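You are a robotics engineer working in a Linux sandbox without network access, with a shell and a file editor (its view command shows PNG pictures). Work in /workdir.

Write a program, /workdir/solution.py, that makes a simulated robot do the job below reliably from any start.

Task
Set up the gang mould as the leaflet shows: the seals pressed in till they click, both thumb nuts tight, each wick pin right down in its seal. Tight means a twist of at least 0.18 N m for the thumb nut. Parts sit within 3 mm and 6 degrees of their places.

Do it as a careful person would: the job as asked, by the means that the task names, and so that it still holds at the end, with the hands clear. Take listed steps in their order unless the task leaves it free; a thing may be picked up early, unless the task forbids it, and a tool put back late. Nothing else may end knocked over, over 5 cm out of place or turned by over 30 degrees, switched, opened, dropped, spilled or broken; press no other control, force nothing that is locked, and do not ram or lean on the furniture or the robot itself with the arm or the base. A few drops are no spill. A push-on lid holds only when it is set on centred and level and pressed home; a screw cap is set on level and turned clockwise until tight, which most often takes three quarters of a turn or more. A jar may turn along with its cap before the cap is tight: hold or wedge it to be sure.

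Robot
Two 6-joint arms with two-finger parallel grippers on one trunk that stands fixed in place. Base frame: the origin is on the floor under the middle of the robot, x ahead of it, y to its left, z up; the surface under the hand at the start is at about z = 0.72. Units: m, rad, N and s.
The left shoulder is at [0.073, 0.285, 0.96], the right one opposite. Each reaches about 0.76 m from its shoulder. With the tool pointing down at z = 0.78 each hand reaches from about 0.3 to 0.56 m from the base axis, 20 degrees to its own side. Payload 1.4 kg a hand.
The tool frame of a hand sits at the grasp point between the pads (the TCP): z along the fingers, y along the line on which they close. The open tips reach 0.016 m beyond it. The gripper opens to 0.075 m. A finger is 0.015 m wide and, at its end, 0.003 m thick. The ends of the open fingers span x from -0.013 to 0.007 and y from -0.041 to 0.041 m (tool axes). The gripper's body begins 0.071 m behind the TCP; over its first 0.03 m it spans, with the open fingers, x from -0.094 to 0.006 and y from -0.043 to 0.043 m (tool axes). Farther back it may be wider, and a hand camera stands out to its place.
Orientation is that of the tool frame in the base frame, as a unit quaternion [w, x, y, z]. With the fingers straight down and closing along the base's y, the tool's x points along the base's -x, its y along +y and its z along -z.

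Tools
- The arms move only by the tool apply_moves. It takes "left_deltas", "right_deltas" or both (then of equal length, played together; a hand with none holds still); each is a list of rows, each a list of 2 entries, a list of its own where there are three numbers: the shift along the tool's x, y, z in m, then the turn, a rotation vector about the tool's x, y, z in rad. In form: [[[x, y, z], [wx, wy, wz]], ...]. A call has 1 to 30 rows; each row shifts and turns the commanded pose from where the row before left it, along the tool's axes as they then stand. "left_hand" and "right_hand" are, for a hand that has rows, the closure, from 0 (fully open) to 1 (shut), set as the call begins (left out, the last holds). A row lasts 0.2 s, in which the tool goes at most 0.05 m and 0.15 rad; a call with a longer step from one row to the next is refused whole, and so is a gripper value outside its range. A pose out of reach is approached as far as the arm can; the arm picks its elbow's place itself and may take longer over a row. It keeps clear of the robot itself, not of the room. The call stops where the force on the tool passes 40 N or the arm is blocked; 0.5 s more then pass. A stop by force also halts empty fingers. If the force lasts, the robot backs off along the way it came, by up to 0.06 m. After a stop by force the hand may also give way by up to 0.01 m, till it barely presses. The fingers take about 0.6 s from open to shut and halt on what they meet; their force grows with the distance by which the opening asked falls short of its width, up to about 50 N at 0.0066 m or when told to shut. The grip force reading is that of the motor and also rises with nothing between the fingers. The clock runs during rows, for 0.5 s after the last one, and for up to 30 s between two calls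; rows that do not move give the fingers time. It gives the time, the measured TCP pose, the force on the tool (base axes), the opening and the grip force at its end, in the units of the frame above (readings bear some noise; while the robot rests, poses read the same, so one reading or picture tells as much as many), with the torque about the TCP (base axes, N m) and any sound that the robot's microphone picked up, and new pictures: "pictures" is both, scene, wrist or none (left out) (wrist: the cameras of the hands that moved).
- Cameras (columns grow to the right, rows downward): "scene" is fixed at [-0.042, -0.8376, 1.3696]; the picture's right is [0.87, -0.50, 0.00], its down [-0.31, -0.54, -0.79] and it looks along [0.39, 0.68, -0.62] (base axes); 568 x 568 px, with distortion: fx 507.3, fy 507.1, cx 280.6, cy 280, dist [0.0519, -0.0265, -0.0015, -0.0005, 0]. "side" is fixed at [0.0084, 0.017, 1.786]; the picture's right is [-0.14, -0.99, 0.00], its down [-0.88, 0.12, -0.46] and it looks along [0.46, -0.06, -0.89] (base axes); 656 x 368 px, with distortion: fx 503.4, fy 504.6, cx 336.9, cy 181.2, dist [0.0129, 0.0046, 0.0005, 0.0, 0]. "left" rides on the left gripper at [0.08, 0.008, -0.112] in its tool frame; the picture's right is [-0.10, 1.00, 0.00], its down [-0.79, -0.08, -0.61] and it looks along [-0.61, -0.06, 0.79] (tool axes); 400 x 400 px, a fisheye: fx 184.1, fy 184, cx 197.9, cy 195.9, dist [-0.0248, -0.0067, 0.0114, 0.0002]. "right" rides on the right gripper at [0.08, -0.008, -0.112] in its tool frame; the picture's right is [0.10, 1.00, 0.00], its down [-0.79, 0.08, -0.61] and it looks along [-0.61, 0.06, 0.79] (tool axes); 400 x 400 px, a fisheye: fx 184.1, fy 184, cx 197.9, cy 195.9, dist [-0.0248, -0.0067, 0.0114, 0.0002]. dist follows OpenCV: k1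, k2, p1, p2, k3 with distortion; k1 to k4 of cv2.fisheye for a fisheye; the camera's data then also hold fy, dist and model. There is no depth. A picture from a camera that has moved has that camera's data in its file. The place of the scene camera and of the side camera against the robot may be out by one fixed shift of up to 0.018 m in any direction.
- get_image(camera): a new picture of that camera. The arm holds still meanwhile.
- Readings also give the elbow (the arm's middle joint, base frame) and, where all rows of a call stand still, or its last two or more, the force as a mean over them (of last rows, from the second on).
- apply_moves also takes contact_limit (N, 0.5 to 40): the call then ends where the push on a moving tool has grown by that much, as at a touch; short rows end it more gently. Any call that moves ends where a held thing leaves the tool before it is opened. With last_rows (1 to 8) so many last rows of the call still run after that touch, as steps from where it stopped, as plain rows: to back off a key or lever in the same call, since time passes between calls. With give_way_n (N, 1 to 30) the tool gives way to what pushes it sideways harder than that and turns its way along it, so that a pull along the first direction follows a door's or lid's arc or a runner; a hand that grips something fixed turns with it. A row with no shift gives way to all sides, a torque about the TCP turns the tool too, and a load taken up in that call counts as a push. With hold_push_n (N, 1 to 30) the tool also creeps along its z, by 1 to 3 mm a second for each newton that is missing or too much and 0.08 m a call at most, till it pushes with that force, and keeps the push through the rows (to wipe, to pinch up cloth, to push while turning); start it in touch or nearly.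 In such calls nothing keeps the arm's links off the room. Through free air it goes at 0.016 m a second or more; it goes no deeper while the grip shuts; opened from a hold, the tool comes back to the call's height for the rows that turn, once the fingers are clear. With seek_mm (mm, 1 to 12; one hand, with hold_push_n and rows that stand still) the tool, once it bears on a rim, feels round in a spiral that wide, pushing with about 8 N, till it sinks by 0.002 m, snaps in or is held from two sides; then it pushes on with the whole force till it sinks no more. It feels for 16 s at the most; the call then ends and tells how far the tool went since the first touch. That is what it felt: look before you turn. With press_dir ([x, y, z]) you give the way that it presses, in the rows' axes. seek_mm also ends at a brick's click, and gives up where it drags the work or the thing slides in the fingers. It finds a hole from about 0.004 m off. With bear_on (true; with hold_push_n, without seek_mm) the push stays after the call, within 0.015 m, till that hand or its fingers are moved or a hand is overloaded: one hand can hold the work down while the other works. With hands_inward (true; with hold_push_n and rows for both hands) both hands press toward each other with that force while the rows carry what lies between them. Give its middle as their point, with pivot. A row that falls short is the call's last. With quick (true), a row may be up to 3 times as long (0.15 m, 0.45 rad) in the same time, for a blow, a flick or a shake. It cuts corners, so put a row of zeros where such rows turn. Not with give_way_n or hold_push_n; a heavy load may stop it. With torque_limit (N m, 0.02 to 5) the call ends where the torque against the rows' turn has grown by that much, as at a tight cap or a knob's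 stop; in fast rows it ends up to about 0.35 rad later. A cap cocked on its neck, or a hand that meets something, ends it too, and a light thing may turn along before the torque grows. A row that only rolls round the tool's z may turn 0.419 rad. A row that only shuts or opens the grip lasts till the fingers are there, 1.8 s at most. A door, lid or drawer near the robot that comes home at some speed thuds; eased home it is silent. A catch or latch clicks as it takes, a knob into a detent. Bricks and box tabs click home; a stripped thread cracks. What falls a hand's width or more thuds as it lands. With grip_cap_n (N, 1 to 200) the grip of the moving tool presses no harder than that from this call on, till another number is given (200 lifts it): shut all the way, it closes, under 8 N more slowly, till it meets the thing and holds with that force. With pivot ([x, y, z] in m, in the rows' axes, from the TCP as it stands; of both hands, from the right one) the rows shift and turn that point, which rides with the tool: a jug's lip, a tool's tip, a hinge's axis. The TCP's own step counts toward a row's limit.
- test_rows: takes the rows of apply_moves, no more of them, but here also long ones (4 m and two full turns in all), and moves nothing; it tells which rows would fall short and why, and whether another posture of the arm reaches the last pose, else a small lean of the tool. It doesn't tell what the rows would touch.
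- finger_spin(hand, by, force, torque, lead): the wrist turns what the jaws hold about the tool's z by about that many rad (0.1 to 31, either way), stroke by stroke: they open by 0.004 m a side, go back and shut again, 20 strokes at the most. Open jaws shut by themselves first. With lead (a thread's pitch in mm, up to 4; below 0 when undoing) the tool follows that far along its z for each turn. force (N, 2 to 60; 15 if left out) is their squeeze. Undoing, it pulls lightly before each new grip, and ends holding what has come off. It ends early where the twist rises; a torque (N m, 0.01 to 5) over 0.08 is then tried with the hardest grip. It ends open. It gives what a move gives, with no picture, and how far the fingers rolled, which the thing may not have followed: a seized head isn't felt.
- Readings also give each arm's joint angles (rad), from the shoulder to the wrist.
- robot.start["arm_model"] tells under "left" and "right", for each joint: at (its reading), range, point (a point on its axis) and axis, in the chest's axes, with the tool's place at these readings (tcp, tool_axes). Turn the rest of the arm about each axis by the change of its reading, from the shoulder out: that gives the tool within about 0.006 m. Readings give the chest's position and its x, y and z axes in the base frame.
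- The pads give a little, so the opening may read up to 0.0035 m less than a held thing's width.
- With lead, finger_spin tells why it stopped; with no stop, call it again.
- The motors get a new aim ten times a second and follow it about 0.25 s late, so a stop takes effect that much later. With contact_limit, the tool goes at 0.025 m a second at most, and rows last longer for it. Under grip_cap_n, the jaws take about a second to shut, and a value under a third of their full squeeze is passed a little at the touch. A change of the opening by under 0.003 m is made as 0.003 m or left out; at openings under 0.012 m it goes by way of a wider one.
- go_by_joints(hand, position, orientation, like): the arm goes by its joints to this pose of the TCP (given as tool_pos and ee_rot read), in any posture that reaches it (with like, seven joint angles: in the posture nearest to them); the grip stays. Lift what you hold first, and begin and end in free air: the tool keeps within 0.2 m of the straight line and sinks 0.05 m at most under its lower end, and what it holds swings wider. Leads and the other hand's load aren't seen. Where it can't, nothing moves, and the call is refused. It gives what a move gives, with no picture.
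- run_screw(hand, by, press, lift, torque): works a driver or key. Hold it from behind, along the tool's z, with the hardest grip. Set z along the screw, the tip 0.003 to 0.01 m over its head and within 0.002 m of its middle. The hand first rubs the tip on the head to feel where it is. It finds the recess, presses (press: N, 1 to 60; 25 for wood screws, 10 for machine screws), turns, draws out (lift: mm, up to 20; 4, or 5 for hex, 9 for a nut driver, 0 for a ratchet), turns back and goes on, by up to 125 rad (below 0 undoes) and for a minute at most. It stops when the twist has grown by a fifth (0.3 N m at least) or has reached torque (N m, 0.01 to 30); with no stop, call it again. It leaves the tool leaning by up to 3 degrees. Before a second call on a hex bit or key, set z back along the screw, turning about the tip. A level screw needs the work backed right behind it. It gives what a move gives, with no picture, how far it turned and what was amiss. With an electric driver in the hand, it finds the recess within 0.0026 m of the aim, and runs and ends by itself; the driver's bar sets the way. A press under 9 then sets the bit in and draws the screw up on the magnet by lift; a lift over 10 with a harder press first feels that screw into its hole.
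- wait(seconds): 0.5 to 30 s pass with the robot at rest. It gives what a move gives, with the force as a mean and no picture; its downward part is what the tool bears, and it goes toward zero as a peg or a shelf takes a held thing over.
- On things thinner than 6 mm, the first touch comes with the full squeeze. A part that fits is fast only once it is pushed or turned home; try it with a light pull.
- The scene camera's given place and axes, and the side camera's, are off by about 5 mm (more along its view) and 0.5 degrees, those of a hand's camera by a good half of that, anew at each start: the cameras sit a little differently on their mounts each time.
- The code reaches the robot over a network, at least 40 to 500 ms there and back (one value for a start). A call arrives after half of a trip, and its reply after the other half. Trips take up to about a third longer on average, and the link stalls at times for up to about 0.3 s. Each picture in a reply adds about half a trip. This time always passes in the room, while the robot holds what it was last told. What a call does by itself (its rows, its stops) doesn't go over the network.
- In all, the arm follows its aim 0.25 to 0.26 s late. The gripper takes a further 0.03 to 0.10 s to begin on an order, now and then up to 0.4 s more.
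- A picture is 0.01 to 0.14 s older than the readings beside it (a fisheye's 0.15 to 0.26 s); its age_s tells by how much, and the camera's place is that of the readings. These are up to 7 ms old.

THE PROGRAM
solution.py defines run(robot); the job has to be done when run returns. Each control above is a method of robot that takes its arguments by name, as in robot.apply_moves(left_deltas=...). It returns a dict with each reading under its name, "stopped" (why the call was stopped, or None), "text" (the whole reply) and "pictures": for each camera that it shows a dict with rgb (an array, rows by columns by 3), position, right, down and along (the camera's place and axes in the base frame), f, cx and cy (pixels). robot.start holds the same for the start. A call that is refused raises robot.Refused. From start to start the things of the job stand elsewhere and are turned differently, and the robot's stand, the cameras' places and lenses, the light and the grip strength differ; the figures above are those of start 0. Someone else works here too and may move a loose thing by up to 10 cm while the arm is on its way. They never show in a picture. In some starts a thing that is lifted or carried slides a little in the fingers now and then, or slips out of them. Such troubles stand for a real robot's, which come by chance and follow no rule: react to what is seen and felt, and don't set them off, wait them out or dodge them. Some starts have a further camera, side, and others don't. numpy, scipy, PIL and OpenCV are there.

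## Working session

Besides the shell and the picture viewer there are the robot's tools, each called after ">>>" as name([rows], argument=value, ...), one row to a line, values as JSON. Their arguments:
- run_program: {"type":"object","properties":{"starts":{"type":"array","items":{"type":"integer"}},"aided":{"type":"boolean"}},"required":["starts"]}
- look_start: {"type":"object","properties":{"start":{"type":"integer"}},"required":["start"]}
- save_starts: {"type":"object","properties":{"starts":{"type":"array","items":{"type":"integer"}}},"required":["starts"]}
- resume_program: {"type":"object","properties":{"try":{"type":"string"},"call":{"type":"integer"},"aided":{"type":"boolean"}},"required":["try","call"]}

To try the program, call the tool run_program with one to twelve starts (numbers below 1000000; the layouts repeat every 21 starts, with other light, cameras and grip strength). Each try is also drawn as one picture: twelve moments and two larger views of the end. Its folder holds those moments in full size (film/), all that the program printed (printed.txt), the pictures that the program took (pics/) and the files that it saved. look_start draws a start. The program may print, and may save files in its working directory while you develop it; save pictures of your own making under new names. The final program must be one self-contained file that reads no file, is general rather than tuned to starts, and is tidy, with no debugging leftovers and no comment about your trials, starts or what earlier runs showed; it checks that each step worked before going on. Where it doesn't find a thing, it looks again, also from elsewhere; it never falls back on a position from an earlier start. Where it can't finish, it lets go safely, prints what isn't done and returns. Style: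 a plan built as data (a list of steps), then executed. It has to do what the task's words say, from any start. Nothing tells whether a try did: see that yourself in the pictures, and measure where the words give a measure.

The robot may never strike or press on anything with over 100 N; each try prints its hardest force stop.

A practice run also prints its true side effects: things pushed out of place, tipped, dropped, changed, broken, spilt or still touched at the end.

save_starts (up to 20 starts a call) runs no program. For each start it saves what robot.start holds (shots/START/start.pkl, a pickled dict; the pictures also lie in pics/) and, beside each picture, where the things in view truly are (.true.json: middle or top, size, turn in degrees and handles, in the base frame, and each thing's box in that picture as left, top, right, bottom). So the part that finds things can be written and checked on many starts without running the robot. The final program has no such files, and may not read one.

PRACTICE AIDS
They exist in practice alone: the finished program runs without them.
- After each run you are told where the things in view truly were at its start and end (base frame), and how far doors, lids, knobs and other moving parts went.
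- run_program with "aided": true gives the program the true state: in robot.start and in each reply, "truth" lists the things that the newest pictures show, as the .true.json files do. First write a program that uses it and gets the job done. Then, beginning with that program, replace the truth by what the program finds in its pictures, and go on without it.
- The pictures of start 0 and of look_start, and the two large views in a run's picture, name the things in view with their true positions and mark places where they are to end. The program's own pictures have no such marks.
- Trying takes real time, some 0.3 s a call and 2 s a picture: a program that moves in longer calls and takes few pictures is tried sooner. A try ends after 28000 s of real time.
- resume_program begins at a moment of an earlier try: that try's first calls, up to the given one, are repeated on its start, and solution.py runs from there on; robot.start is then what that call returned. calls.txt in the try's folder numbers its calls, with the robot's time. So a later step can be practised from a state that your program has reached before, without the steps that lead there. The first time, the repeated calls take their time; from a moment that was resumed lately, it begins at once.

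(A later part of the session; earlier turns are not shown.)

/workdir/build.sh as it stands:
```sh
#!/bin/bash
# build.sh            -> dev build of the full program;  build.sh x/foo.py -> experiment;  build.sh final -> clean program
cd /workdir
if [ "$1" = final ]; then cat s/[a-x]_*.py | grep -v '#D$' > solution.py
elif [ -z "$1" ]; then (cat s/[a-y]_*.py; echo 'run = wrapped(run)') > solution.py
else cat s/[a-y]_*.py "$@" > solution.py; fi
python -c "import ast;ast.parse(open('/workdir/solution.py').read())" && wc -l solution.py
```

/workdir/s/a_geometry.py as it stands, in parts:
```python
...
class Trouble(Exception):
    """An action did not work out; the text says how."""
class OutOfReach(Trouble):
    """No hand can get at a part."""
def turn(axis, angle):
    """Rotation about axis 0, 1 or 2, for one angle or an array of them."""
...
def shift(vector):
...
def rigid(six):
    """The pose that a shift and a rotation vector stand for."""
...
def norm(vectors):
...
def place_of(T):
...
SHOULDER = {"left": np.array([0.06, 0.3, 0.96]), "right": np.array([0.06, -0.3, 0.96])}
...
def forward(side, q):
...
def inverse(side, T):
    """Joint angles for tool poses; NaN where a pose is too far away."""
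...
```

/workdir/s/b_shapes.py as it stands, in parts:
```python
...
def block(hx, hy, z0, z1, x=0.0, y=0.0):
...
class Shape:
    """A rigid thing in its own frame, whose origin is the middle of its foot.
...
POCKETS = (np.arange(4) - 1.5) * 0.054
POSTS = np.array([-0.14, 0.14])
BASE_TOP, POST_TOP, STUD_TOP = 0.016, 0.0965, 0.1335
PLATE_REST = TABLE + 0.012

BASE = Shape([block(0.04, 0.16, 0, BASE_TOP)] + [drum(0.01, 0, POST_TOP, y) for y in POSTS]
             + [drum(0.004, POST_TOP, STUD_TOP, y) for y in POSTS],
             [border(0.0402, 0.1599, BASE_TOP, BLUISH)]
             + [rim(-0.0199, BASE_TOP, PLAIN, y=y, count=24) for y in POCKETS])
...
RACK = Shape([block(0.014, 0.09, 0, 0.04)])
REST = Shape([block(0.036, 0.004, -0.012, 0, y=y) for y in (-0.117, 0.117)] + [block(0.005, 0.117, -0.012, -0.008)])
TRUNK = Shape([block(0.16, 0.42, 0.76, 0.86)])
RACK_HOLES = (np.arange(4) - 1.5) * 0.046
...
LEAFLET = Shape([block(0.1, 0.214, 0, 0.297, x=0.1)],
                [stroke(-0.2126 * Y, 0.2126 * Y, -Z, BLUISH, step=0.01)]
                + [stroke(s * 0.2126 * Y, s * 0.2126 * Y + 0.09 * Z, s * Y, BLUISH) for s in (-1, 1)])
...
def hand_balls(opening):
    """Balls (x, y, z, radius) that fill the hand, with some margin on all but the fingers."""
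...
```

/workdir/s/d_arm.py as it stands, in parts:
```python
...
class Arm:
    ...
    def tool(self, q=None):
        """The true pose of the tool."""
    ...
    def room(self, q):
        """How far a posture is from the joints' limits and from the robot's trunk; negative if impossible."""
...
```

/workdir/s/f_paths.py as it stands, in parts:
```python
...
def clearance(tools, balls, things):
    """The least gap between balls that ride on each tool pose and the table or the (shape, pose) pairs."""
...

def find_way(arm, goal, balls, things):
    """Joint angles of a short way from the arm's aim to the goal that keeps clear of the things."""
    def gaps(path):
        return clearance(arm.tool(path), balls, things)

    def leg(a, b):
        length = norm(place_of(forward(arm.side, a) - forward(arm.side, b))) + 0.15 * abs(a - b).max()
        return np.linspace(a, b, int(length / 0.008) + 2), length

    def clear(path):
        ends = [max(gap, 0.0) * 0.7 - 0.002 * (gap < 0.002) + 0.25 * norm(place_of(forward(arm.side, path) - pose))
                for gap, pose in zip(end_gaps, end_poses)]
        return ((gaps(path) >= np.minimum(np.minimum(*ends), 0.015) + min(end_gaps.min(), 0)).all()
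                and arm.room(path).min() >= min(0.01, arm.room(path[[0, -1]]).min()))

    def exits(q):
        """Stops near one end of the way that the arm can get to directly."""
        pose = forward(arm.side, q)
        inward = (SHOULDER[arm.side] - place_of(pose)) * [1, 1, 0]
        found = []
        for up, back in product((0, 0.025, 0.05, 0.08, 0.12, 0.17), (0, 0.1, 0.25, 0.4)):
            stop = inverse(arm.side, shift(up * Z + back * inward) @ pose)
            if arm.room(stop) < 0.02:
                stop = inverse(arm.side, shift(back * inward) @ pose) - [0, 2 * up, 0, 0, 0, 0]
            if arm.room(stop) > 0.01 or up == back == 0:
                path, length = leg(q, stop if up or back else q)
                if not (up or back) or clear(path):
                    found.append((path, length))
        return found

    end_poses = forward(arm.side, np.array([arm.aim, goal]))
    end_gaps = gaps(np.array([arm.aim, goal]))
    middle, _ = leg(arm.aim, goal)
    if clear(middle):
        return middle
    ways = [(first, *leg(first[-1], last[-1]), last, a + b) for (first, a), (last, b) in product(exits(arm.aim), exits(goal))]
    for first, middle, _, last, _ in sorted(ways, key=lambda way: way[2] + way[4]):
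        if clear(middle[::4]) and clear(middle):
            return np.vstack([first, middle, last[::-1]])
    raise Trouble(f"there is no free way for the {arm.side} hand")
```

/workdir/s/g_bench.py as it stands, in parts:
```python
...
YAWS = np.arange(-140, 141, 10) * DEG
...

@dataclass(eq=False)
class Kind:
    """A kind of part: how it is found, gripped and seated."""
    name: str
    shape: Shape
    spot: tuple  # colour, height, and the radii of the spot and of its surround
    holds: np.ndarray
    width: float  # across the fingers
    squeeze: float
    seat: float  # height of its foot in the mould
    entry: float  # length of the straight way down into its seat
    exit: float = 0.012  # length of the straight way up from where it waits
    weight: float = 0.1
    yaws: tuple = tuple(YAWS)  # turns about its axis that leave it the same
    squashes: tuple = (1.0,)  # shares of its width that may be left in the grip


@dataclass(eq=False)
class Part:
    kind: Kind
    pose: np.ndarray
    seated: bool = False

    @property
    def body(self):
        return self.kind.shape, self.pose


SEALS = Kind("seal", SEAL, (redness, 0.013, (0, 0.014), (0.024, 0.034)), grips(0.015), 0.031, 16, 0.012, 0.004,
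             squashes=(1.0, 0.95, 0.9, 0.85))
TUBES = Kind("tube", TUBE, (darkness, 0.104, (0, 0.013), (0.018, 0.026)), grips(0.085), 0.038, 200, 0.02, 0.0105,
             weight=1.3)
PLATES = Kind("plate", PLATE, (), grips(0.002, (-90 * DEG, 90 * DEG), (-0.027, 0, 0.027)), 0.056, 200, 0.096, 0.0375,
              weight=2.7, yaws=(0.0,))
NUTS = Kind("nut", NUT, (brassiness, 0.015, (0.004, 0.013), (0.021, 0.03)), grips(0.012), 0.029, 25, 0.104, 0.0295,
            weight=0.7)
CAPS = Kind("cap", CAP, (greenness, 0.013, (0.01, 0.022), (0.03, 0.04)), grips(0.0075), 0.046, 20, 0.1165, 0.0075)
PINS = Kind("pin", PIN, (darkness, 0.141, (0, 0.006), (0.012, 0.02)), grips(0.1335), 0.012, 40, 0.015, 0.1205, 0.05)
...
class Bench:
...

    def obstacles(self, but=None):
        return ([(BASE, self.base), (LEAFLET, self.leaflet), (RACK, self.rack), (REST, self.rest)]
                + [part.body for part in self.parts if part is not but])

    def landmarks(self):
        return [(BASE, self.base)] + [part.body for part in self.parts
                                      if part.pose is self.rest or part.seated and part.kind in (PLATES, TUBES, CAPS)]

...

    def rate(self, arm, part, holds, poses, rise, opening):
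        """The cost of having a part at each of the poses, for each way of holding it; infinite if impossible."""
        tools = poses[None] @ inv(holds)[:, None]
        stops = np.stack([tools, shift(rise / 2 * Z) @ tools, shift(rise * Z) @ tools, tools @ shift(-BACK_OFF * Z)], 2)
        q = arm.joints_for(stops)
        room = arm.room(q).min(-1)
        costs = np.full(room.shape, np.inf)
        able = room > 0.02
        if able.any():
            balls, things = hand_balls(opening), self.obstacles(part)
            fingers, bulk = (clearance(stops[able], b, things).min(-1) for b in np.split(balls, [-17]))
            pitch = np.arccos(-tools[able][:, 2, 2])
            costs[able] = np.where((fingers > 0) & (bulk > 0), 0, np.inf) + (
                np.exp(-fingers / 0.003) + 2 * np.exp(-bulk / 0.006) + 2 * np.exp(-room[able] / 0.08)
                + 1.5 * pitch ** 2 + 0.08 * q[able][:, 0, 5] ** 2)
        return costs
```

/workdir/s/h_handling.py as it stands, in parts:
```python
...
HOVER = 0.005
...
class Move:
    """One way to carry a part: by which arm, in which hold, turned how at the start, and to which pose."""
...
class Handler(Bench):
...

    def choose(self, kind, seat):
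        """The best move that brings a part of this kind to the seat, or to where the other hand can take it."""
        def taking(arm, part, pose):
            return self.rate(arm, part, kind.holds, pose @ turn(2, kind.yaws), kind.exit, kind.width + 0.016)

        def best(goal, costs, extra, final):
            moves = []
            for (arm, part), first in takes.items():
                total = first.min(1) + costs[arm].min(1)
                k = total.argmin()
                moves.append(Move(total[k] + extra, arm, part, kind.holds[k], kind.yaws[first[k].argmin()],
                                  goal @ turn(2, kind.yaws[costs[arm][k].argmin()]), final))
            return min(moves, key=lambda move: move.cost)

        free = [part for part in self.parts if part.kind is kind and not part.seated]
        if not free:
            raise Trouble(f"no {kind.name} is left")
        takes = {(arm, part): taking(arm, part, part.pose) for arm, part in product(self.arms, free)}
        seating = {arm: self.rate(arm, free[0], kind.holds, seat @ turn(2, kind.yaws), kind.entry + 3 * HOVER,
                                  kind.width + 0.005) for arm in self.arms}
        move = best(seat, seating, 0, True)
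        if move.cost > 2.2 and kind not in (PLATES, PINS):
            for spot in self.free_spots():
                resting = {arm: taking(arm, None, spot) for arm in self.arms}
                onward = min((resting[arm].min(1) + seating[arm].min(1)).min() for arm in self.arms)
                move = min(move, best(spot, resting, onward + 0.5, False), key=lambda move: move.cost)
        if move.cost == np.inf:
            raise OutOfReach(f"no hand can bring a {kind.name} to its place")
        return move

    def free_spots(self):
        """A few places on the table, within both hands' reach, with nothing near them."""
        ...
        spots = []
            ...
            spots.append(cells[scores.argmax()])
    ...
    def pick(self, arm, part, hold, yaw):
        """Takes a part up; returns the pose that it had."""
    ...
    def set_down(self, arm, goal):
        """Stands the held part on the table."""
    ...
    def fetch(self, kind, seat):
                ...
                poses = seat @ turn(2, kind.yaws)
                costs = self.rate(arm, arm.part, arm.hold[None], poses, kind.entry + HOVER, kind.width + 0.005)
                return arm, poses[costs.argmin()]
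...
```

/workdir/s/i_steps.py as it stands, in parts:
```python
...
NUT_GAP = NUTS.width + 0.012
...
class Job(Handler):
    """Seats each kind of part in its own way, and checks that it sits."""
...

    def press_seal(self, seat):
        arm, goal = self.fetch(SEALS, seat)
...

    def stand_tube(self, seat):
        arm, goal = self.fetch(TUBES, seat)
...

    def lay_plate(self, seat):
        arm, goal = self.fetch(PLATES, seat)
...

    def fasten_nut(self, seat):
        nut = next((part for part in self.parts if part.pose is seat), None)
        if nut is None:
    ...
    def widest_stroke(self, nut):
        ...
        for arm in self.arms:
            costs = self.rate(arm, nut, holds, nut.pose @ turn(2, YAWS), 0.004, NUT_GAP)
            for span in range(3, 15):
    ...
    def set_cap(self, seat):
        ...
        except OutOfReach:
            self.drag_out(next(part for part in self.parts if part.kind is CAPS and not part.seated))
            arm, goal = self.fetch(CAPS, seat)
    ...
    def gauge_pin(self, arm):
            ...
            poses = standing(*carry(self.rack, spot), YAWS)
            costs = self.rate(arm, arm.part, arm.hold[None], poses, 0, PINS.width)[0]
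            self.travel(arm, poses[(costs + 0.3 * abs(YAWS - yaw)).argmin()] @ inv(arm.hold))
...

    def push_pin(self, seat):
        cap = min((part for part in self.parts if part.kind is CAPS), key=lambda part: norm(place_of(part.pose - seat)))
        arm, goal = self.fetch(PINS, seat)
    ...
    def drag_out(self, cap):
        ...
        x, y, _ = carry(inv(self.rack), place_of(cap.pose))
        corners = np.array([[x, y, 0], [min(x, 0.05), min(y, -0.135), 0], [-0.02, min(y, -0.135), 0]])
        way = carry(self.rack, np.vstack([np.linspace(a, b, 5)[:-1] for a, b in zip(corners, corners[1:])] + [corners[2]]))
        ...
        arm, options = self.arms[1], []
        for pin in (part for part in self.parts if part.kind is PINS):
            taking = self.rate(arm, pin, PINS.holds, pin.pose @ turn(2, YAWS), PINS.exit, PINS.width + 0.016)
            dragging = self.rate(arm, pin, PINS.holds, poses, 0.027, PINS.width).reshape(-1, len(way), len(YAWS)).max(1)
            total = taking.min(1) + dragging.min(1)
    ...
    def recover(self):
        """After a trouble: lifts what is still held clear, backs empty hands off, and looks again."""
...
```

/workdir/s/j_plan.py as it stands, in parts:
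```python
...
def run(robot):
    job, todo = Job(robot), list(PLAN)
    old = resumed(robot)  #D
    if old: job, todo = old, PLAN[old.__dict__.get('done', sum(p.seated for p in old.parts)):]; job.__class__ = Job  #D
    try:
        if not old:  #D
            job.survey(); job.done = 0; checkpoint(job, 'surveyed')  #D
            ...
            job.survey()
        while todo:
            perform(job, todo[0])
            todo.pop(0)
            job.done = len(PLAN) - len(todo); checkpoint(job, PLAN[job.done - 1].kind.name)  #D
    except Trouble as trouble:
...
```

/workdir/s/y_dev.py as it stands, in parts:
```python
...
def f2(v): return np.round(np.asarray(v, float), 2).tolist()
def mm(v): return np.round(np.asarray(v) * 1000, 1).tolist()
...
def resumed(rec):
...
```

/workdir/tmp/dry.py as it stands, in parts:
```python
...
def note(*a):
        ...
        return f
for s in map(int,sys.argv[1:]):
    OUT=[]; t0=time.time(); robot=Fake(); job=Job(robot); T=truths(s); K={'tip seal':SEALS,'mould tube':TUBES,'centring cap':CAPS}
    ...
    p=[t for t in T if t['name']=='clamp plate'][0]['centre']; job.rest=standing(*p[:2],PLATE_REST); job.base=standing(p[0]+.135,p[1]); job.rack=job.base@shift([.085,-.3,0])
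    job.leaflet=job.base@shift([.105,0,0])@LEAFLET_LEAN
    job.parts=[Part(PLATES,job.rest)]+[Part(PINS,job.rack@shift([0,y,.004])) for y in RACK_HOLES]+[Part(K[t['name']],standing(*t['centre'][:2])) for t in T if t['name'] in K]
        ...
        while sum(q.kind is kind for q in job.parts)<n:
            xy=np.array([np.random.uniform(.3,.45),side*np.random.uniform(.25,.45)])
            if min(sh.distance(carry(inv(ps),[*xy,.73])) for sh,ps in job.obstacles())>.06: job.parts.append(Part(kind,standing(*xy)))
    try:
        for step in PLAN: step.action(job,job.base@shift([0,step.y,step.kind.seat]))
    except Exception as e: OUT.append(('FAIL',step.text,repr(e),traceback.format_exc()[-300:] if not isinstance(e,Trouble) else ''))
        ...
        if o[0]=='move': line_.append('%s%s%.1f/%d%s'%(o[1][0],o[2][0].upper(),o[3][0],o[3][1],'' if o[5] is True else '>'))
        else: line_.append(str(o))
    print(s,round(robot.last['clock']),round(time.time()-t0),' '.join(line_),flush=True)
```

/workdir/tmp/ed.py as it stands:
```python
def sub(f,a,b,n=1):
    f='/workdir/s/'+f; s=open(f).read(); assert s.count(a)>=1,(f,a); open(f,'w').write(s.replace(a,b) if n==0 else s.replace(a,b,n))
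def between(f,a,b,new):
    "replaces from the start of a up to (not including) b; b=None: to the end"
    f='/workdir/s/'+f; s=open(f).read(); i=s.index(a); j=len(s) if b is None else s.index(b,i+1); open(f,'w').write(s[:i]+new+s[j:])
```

```bash
cd /workdir && kill -INT 4018; sleep 2; tail -22 tmp/d0.txt | cut -c1-200 | tail -18; ls shots/0/pics start0/pics
```

```text
0 513 23 sR0.3/5 sR0.5/20 sL0.6/20 sL0.5/5 tR0.1/5 tL1.1/30 tL0.7/25 tL0.9/30 pR0.3/5 nR0.1/5 ('stroke', 'right', 0.72, 10, 0.0) nR0.8/25 ('stroke', 'left', 0.9, 10, 15.0) cR0.6/20 cR0.4/10 cR0.3/10 (
1 493 21 sL0.6/5 sL0.3/5 sL0.5/10 sL0.5/5 tL0.4/20 tL0.2/10 tL0.3/15 tL1.0/30 pL0.2/5 nR0.1/5 ('stroke', 'right', 0.72, 10, 0.0) nR1.3/35 ('stroke', 'left', 0.71, 10, 0.0) cR0.9/25 cR0.7/15 cR1.2/15 (
2 654 21 sR1.3/15 sL0.7/25 sL0.5/15 sL0.5/5 tL1.2/35 tL0.8/25 tL0.6/20 tL0.9/30 pL1.6/30 nR0.4/15 ('stroke', 'right', 1.04, 9, 20.0) nL1.6/35 ('stroke', 'left', 0.96, 10, 15.0) cL0.6/15 cL1.1/30 cR0.9
3 651 24 sL1.1/20 sL0.4/15 sL0.3/10 sL0.4/5 tR0.2/10 tL0.5/20 tL0.3/15 tL1.4/35 pL0.5/15 nR0.2/10 ('stroke', 'right', 0.77, 10, 5.0) nL1.6/40 ('stroke', 'left', 0.74, 10, 5.0) cL0.7/20 cR0.8/25 cR0.6/
4 552 22 sR1.6/35 sR1.0/30 sL0.7/25 sL0.5/5 tL1.6/40 tL1.2/35 tL0.8/25 tL0.7/25 pR1.3/25 nR0.3/15 ('stroke', 'right', 0.91, 9, 15.0) nR1.7/40 ('stroke', 'left', 1.11, 9, 20.0) cR1.2/30 cR0.9/25 cR0.7/
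5 647 25 sL0.6/5 sL0.2/10 sL0.2/0 sL0.8/5 tL0.4/20 tL0.2/10 tL0.3/15 tL0.7/25 pL0.2/5 nR0.1/5 ('stroke', 'right', 0.72, 10, 0.0) nR1.3/35 ('stroke', 'left', 0.71, 10, 0.0) cR0.8/25 cR0.6/15 cR1.0/15 c
6 694 28 sL1.1/20 sL0.4/15 sL0.2/10 sL0.2/5 tR0.2/10 tL0.5/20 tL0.3/15 tL0.2/5 pL0.5/15 nR0.2/10 ('stroke', 'right', 0.77, 10, 5.0) nR1.8/40 ('stroke', 'left', 0.74, 10, 5.0) cL0.3/10 cR0.9/25 cR0.6/1
shots/0/pics:
000_left.json
000_left.png
000_left.true.json
000_right.json
000_right.png
000_right.true.json
000_scene.json
000_scene.png
000_scene.true.json
000_side.json
000_side.png
000_side.true.json

start0/pics:
000_left.json
000_left.png
000_right.json
000_right.png
000_scene.json
000_scene.png
000_side.json
000_side.png
```

View /workdir/shots/0/pics/000_side.png

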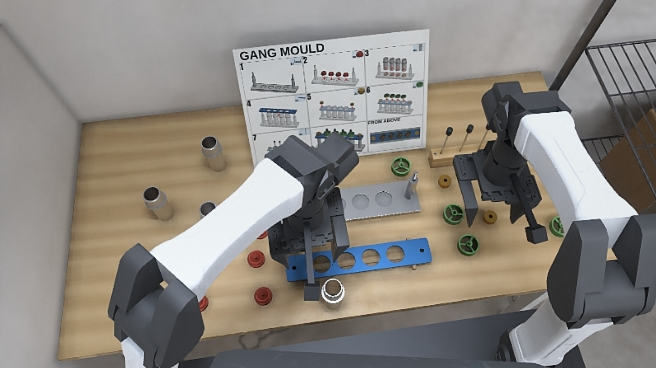

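```bash
cd /workdir && pkill -9 -f dry.py; sed -i 's/^for s in map(int,sys.argv\[1:\]):/import signal\ndef alarm(*a): raise KeyError("timeout "+"".join(traceback.format_stack()[-7:-1]))\nsignal.signal(signal.SIGALRM,alarm)\nfor s in map(int,sys.argv[1:]):\n    signal.alarm(70); np.random.seed(s)/; s/    except Exception as e: OUT.append((.FAIL.,step.text,repr(e),traceback.format_exc()\[-300:\] if not isinstance(e,Trouble) else ..))/    except Exception as e: OUT.append(("FAIL",step.text,str(e),[f.name for f in traceback.extract_tb(e.__traceback__)][1:]))/' tmp/dry.py; (timeout 200 python tmp/dry.py 7 1 > tmp/d0.txt 2>&1 & timeout 200 python tmp/dry.py 4 12 16 > tmp/d1.txt 2>&1; wait); cat tmp/d0.txt tmp/d1.txt | cut -c150-1500
```

```text
>.06: job.parts.append(Part(kind,standing(*xy)))\n  File "/workdir/tmp/dry.py", line 54, in <genexpr>\n    if min(sh.distance(carry(inv(ps),[*xy,.73])) for sh,ps in job.obstacles())>.06: job.parts.append(Part(kind,standing(*xy)))\n  File "<string>", line 221, in distance\n'
e', 'left', 1.11, 9, 20.0) cR1.2/30 cR0.9/25 cR0.7/20 ('drag', [2.25, 45.0, 0.0, 0.0], [610.0, -312.0, 724.0], [[98.0, 35.0, 0.0], [50.0, -135.0, 0.0], [-20.0, -135.0, 0.0]]) cR1.5/25 ('FAIL', 'set cap 4 on its tube', 'there is no free way for the right hand', ['set_cap', 'fetch', 'pick', 'travel', 'find_way'])
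, 'left', 0.9, 10, 15.0) cR0.6/20 cR0.5/10 cR0.4/5 cR2.4/45 ('FAIL', 'set cap 4 on its tube', 'there is no free way for the right hand', ['set_cap', 'fetch', 'pick', 'travel', 'find_way'])
 'left', 0.71, 10, 0.0) cL0.8/25 cR0.5/15 cR0.4/10 cR2.6/45 ('FAIL', 'set cap 4 on its tube', 'there is no free way for the right hand', ['set_cap', 'enter', 'travel', 'find_way'])
```

```bash
cd /workdir && cat > tmp/e.py <<'E'
exec(open('/workdir/tmp/ed.py').read())
between('f_paths.py','def find_way',None,'''def find_way(arm, goal, balls, things):
    """Joint angles of a short way from the arm's aim to the goal that keeps clear of the things.

    Ways grow out from both ends, first upward and then at random, till two of them can be joined.
    """
    def gaps(path):
        return clearance(arm.tool(path), balls, things)

    def length(path):
        return norm(np.diff(place_of(forward(arm.side, path)), axis=0)).sum() + 0.15 * abs(np.diff(path, axis=0)).max(1).sum()

    def leg(a, b):
        return np.linspace(a, b, int(length(np.array([a, b])) / 0.008) + 2)

    def clear(path, care):
        near_ends = [0.7 * max(gap, 0.0) - 0.002 * (gap < 0.002) + 0.25 * care * norm(place_of(forward(arm.side, path) - pose))
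                     for gap, pose in zip(end_gaps, end_poses)]
        return (arm.room(path).min() >= least_room
                and (gaps(path) >= np.minimum(np.minimum(*near_ends), 0.015 * care) + min(end_gaps.min(), 0)).all())

    def upward(q):
        pose = forward(arm.side, q)
        inward = (SHOULDER[arm.side] - place_of(pose)) * [1, 1, 0]
        for up, back in list(product((0, 0.025, 0.05, 0.08, 0.12, 0.17), (0, 0.1, 0.25, 0.4)))[1:]:
            stop = inverse(arm.side, shift(up * Z + back * inward) @ pose)
            yield stop if arm.room(stop) > 0.02 else inverse(arm.side, shift(back * inward) @ pose) - [0, 2 * up, 0, 0, 0, 0]

    def random_stop(q):
        six = dice.normal(size=6) * [1, 1, 1, 4, 4, 4] * dice.uniform(0.01, 0.05)
        return inverse(arm.side, shift(0.01 * Z) @ forward(arm.side, q) @ rigid(six))

    ends = np.array([arm.aim, goal])
    end_poses, end_gaps, least_room = forward(arm.side, ends), gaps(ends), min(0.01, arm.room(ends).min()) - 1e-6
    if clear(leg(*ends), 1):
        return leg(*ends)
    dice, trees = np.random.default_rng(0), [[end[None]] for end in ends]
    for stage, care in enumerate(np.r_[np.linspace(1, 0.35, 5), [0.35] * 5]):
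        for tree in trees:
            ways = [tree[int(len(tree) * dice.random() ** 2)] for _ in range(40)]
            stops = [(way, random_stop(way[-1])) for way in ways] if stage else product(tree[:1], upward(tree[0][-1]))
            tree += [np.vstack([way, leg(way[-1], stop)]) for way, stop in stops
                     if arm.room(stop) > 0.01 and clear(leg(way[-1], stop), care)]
            tips = np.array([way[-1] for way in tree])
            tree[:] = [tree[i] for i in np.argsort(-gaps(tips) - 0.2 * arm.tool(tips)[:, 2, 3])]
        pairs = product(*[tree[:10] if stage else tree for tree in trees])
        for first, last in sorted(pairs, key=lambda pair: length(np.vstack([pair[0], pair[1][::-1]]))):
            middle = leg(first[-1], last[-1])
            if clear(middle[::4], care) and clear(middle, care):
                note('way', stage) if stage else None  #D
                return np.vstack([first, middle, last[::-1]])
    raise Trouble(f"there is no free way for the {arm.side} hand")


''')
sub('b_shapes.py','REST = ','MOULD = Shape([block(0.028, 0.158, 0, 0.125), block(0.023, 0.104, 0, 0.136)])\nREST = ')
sub('g_bench.py','def rate(self, arm, part, holds, poses, rise, opening):','def rate(self, arm, part, holds, poses, rise, opening, things=None):')
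sub('g_bench.py','balls, things = hand_balls(opening), self.obstacles(part)','balls, things = hand_balls(opening), things or self.obstacles(part)')
between('g_bench.py','    def obstacles(','    def landmarks','''    def fixtures(self):
        return [(BASE, self.base), (LEAFLET, self.leaflet), (RACK, self.rack), (REST, self.rest)]

    def obstacles(self, but=None):
        return self.fixtures() + [part.body for part in self.parts if part is not but]

    def loose(self, kind):
        return [part for part in self.parts if part.kind is kind and not part.seated]

    def seat(self, kind, y):
        return self.base @ shift([0, y, kind.seat])

''')
between('h_handling.py','    def choose(','    def free_spots','''    def taking(self, arm, kind, pose, things):
        """The cost of taking a standing part up, or of setting it down, for each hold and turn."""
        return self.rate(arm, kind.holds, pose @ turn(2, kind.yaws), kind.exit, kind.width + 0.016, things)

    def best_move(self, parts, goals):
        """The best way to bring one of the parts to one of the goals: (pose, costs by arm, further cost, final)."""
        kind, moves = parts[0].kind, []
        for arm, part in product(self.arms, parts):
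            first = self.taking(arm, kind, part.pose, self.obstacles(part))
            for pose, costs, further, final in goals:
                total = first.min(1) + costs[arm].min(1)
                k = total.argmin()
                moves.append(Move(total[k] + further, arm, part, kind.holds[k], kind.yaws[first[k].argmin()],
                                  pose @ turn(2, kind.yaws[costs[arm][k].argmin()]), final))
        return min(moves, key=lambda move: move.cost)

    def stopovers(self, kind, seating):
        """Goals on the table from which a hand can bring a part on to its seat."""
        goals = []
        for spot in self.free_spots():
            costs = {arm: self.taking(arm, kind, spot, self.obstacles() + [(MOULD, self.base)]) for arm in self.arms}
            onward = min((costs[arm].min(1) + seating[arm].min(1)).min() for arm in self.arms)
            goals.append((spot, costs, onward + 0.5, False))
        return goals

    def seating(self, kind, seat):
        return {arm: self.rate(arm, kind.holds, seat @ turn(2, kind.yaws), kind.entry + 3 * HOVER, kind.width + 0.005,
                               self.obstacles()) for arm in self.arms}

    def choose(self, kind, seat):
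        """The best move that brings a part of this kind to the seat, or to where the other hand can take it."""
        if not self.loose(kind):
            raise Trouble(f"no {kind.name} is in sight")
        seating = self.seating(kind, seat)
        goals = [(seat, seating, 0, True)]
        move = self.best_move(self.loose(kind), goals)
        if move.cost > 2.2 and kind not in (PLATES, PINS):
            move = self.best_move(self.loose(kind), goals + self.stopovers(kind, seating))
        if move.cost == np.inf:
            raise OutOfReach(f"no hand can bring a {kind.name} to its place")
        return move

    def bring_out(self):
        """Moves the parts that the growing mould would hide from the hands to free places."""
        def cost(part, things):
            return min(self.taking(arm, part.kind, part.pose, things).min() for arm in self.arms)

        lasting = self.fixtures() + [pin.body for pin in self.loose(PINS)]
        for part in self.loose(TUBES) + self.loose(NUTS) + self.loose(CAPS):
            later = cost(part, lasting + [(MOULD, self.base)])
            if later > 1.2 and later > cost(part, lasting) + 0.4:
                move = self.best_move([part], self.stopovers(part.kind, self.seating(part.kind, self.seat(part.kind, 0))))
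                note('out', part.kind.name, f2([later, move.cost]), mm(place_of(part.pose)), mm(place_of(move.goal)))  #D
                if move.cost < np.inf:
                    self.pick(move.arm, part, move.hold, move.yaw)
                    self.set_down(move.arm, move.goal)

''')
sub('g_bench.py','def rate(self, arm, part, holds, poses, rise, opening, things=None):','def rate(self, arm, holds, poses, rise, opening, things):')
sub('g_bench.py','balls, things = hand_balls(opening), things or self.obstacles(part)','balls = hand_balls(opening)')
sub('h_handling.py','self.rate(arm, arm.part, arm.hold[None], poses, kind.entry + HOVER, kind.width + 0.005)','self.rate(arm, arm.hold[None], poses, kind.entry + HOVER, kind.width + 0.005, self.obstacles(arm.part))')
sub('i_steps.py','self.rate(arm, nut, holds, nut.pose @ turn(2, YAWS), 0.004, NUT_GAP)','self.rate(arm, holds, nut.pose @ turn(2, YAWS), 0.004, NUT_GAP, self.obstacles(nut))')
sub('i_steps.py','self.rate(arm, arm.part, arm.hold[None], poses, 0, PINS.width)[0]','self.rate(arm, arm.hold[None], poses, 0, PINS.width, self.obstacles(arm.part))[0]')
sub('i_steps.py','self.rate(arm, pin, PINS.holds, pin.pose @ turn(2, YAWS), PINS.exit, PINS.width + 0.016)','self.taking(arm, PINS, pin.pose, self.obstacles(pin))')
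sub('i_steps.py','self.rate(arm, pin, PINS.holds, poses, 0.027, PINS.width).reshape(-1, len(way), len(YAWS)).max(1)','self.rate(arm, PINS.holds, poses, 0.027, PINS.width, self.obstacles(pin))\n            dragging = dragging.reshape(-1, len(way), len(YAWS)).max(1)')
sub('i_steps.py','for pin in (part for part in self.parts if part.kind is PINS):','for pin in self.loose(PINS):')
sub('i_steps.py','next(part for part in self.parts if part.kind is CAPS and not part.seated)','self.loose(CAPS)[0]')
sub('i_steps.py','[min(x, 0.05), min(y, -0.135), 0], [-0.02, min(y, -0.135), 0]]','[min(x, 0.055), min(y, -0.14), 0], [-0.045, min(y, -0.15), 0]]')
for name,kind in (('press_seal','SEALS'),('stand_tube','TUBES'),('lay_plate','PLATES'),('fasten_nut','NUTS'),('set_cap','CAPS'),('push_pin','PINS')):
    sub('i_steps.py','    def %s(self, seat):\n'%name,'    def %s(self, y):\n        seat = self.seat(%s, y)\n'%(name,kind))
sub('i_steps.py','next((part for part in self.parts if part.pose is seat), None)','self.seated_at(seat)')
sub('i_steps.py','min((part for part in self.parts if part.kind is CAPS), key=lambda part: norm(place_of(part.pose - seat)))','self.seated_at(self.seat(CAPS, y))')
sub('g_bench.py','    def landmarks','''    def seated_at(self, seat):
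        return next((part for part in self.parts if part.seated and norm(place_of(part.pose - seat)) < 0.005), None)

    def landmarks''')
between('j_plan.py','@dataclass','def run','''@dataclass
class Step:
    text: str
    action: callable
    arguments: tuple = ()


def for_each(text, action, places):
    return [Step(text.format(number), action, (y,)) for number, y in enumerate(places, 1)]


PLAN = [
    Step("find the mould and its parts", Job.survey),
    Step("bring out the parts that stand behind the mould", Job.bring_out),
    *for_each("press seal {} in till it clicks", Job.press_seal, POCKETS),
    *for_each("stand tube {} on its seal", Job.stand_tube, POCKETS),
    *for_each("lay the clamp plate over the tubes", Job.lay_plate, [0]),
    *for_each("screw thumb nut {} tight", Job.fasten_nut, POSTS),
    *for_each("set cap {} on its tube", Job.set_cap, POCKETS[::-1]),
    *for_each("push wick pin {} down into its seal", Job.push_pin, POCKETS[::-1]),
]
ATTEMPTS = 4


def perform(job, step):
    for attempt in range(ATTEMPTS):
        try:
            if attempt:
                job.recover()
            return step.action(job, *step.arguments)
        except Trouble as trouble:
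            print(f"Could not yet {step.text}: {trouble}.")
            note('TROUBLE', job.robot.n, step.text, trouble)  #D
    raise Trouble(f"could not {step.text}")


''')
between('j_plan.py','    old = resumed','        while todo','''    old = resumed(robot)  #D
    if old: job, todo = old, PLAN[old.__dict__.get('done', 2 + sum(p.seated for p in old.parts)):]; job.__class__ = Job  #D
    try:
''')
sub('j_plan.py','PLAN[job.done - 1].kind.name','PLAN[job.done - 1].action.__name__')
s=open('/workdir/tmp/dry.py').read()
s=s.replace('for step in PLAN: step.action(job,job.base@shift([0,step.y,step.kind.seat]))','for step in PLAN[1:]: step.action(job,*step.arguments)').replace('np.random.uniform(.3,.45),side*np.random.uniform(.25,.45)','np.random.uniform(.28,.5),side*np.random.uniform(.2,.5)').replace('>.06: job','>.05: job').replace('shift([.105,0,0])','shift([.13 if s==0 else .105,0,0])').replace("        else: line_.append(str(o))","        elif o[0]!='stroke': line_.append(str(o))")
open('/workdir/tmp/dry.py','w').write(s)
E
python tmp/e.py; ./build.sh; (timeout 550 python tmp/dry.py 0 1 2 3 4 5 6 7 8 9 10 > tmp/d0.txt 2>&1 &  timeout 550 python tmp/dry.py 11 12 13 14 15 16 17 18 19 20 > tmp/d1.txt 2>&1; wait); cat tmp/d0.txt tmp/d1.txt | sed 's/ [stpnc][LR][01]\.[0-9]\/-\?[0-9]*//g' | cut -c1-600
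```

```text
1712 solution.py
Traceback (most recent call last):
  File "/workdir/tmp/dry.py", line 48, in <module>
    p=[t for t in T if t['name']=='clamp plate'][0]['centre']; job.rest=standing(*p[:2],PLATE_REST); job.base=standing(p[0]+.135,p[1]); job.rack=job.base@shift([.085,-.3,0])
                                                                                        ^^^^^^^^^^
NameError: name 'PLATE_REST' is not defined
Traceback (most recent call last):
  File "/workdir/tmp/dry.py", line 48, in <module>
    p=[t for t in T if t['name']=='clamp plate'][0]['centre']; job.rest=standing(*p[:2],PLATE_REST); job.base=standing(p[0]+.135,p[1]); job.rack=job.base@shift([.085,-.3,0])
                                                                                        ^^^^^^^^^^
NameError: name 'PLATE_REST' is not defined
```

```bash
cd /workdir && grep -n 'REST\|MOULD' s/b_shapes.py; python - <<'E'
exec(open('/workdir/tmp/ed.py').read())
m='MOULD = Shape([block(0.028, 0.158, 0, 0.125), block(0.023, 0.104, 0, 0.136)])\n'
sub('b_shapes.py','PLATE_'+m+'REST = ','PLATE_REST = ')
sub('b_shapes.py','\nREST = Shape','\n'+m+'REST = Shape')
E
./build.sh; (timeout 550 python tmp/dry.py 0 1 2 3 4 5 6 7 8 9 10 > tmp/d0.txt 2>&1 &  timeout 550 python tmp/dry.py 11 12 13 14 15 16 17 18 19 20 > tmp/d1.txt 2>&1; wait); cat tmp/d0.txt tmp/d1.txt | sed 's/ [stpnc][LR][01]\.[0-9]\/-\?[0-9]*//g' | cut -c1-600
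```

```text
94:PLATE_MOULD = Shape([block(0.028, 0.158, 0, 0.125), block(0.023, 0.104, 0, 0.136)])
95:REST = TABLE + 0.012
127:REST = Shape([block(0.036, 0.004, -0.012, 0, y=y) for y in (-0.117, 0.117)] + [block(0.005, 0.117, -0.012, -0.008)])
1712 solution.py
0 651 26
1 666 28 ('out', 'cap', [inf, 1.39], [509.0, -67.0, 720.0], [355.0, -270.0, 720.0]) ('way', 1)
2 669 25> pR2.5/50 pR2.0/45
3 658 27 pR2.0/45
4 695 28 ('drag', [2.25, 45.0, 0.0, 0.0], [610.0, -312.0, 724.0], [[98.0, 35.0, 0.0], [55.0, -140.0, 0.0], [-45.0, -150.0, 0.0]]) pR2.0/45
5 648 26
6 690 26 ('drag', [3.47, 60.0, 0.0, 30.0], [560.0, -354.0, 724.0], [[174.0, 11.0, 0.0], [55.0, -140.0, 0.0], [-45.0, -150.0, 0.0]]) pR2.0/45
7 701 25 tL2.9/55 ('drag', [2.48, 45.0, -10.0, -10.0], [560.0, -412.0, 724.0], [[133.0, 10.0, 0.0], [55.0, -140.0, 0.0], [-45.0, -150.0, 0.0]])
8 649 22 pR2.5/50
9 696 23 ('drag', [1.21, 35.0, 0.0, -10.0], [560.0, -312.0, 724.0], [[76.0, -19.0, 0.0], [55.0, -140.0, 0.0], [-45.0, -150.0, 0.0]])
10 673 18 sL2.1/35> pR4.0/45 pR2.2/45 pR2.0/40
11 664 26
12 660 25 cR2.4/45 ('way', 1)
13 653 22 pR2.5/50 pR2.0/45
14 698 28 tL2.1/45> ('drag', [2.19, 45.0, 0.0, 0.0], [610.0, -308.0, 724.0], [[96.0, -1.0, 0.0], [55.0, -140.0, 0.0], [-45.0, -150.0, 0.0]]) pR2.5/50 pR2.0/45
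15 649 23 pR2.0/45
16 651 29 cR2.6/45 ('way', 1)
17 698 25 ('drag', [2.47, 50.0, 0.0, 0.0], [610.0, -312.0, 724.0], [[108.0, 38.0, 0.0], [55.0, -140.0, 0.0], [-45.0, -150.0, 0.0]]) pR2.0/45
18 695 26 ('drag', [1.59, 40.0, -10.0, -10.0], [560.0, -408.0, 724.0], [[98.0, -41.0, 0.0], [55.0, -140.0, 0.0], [-45.0, -150.0, 0.0]])
19 699 25 ('drag', [1.69, 40.0, -10.0, -30.0], [560.0, -366.0, 724.0], [[86.0, 35.0, 0.0], [55.0, -140.0, 0.0], [-45.0, -150.0, 0.0]])
20 654 21
```

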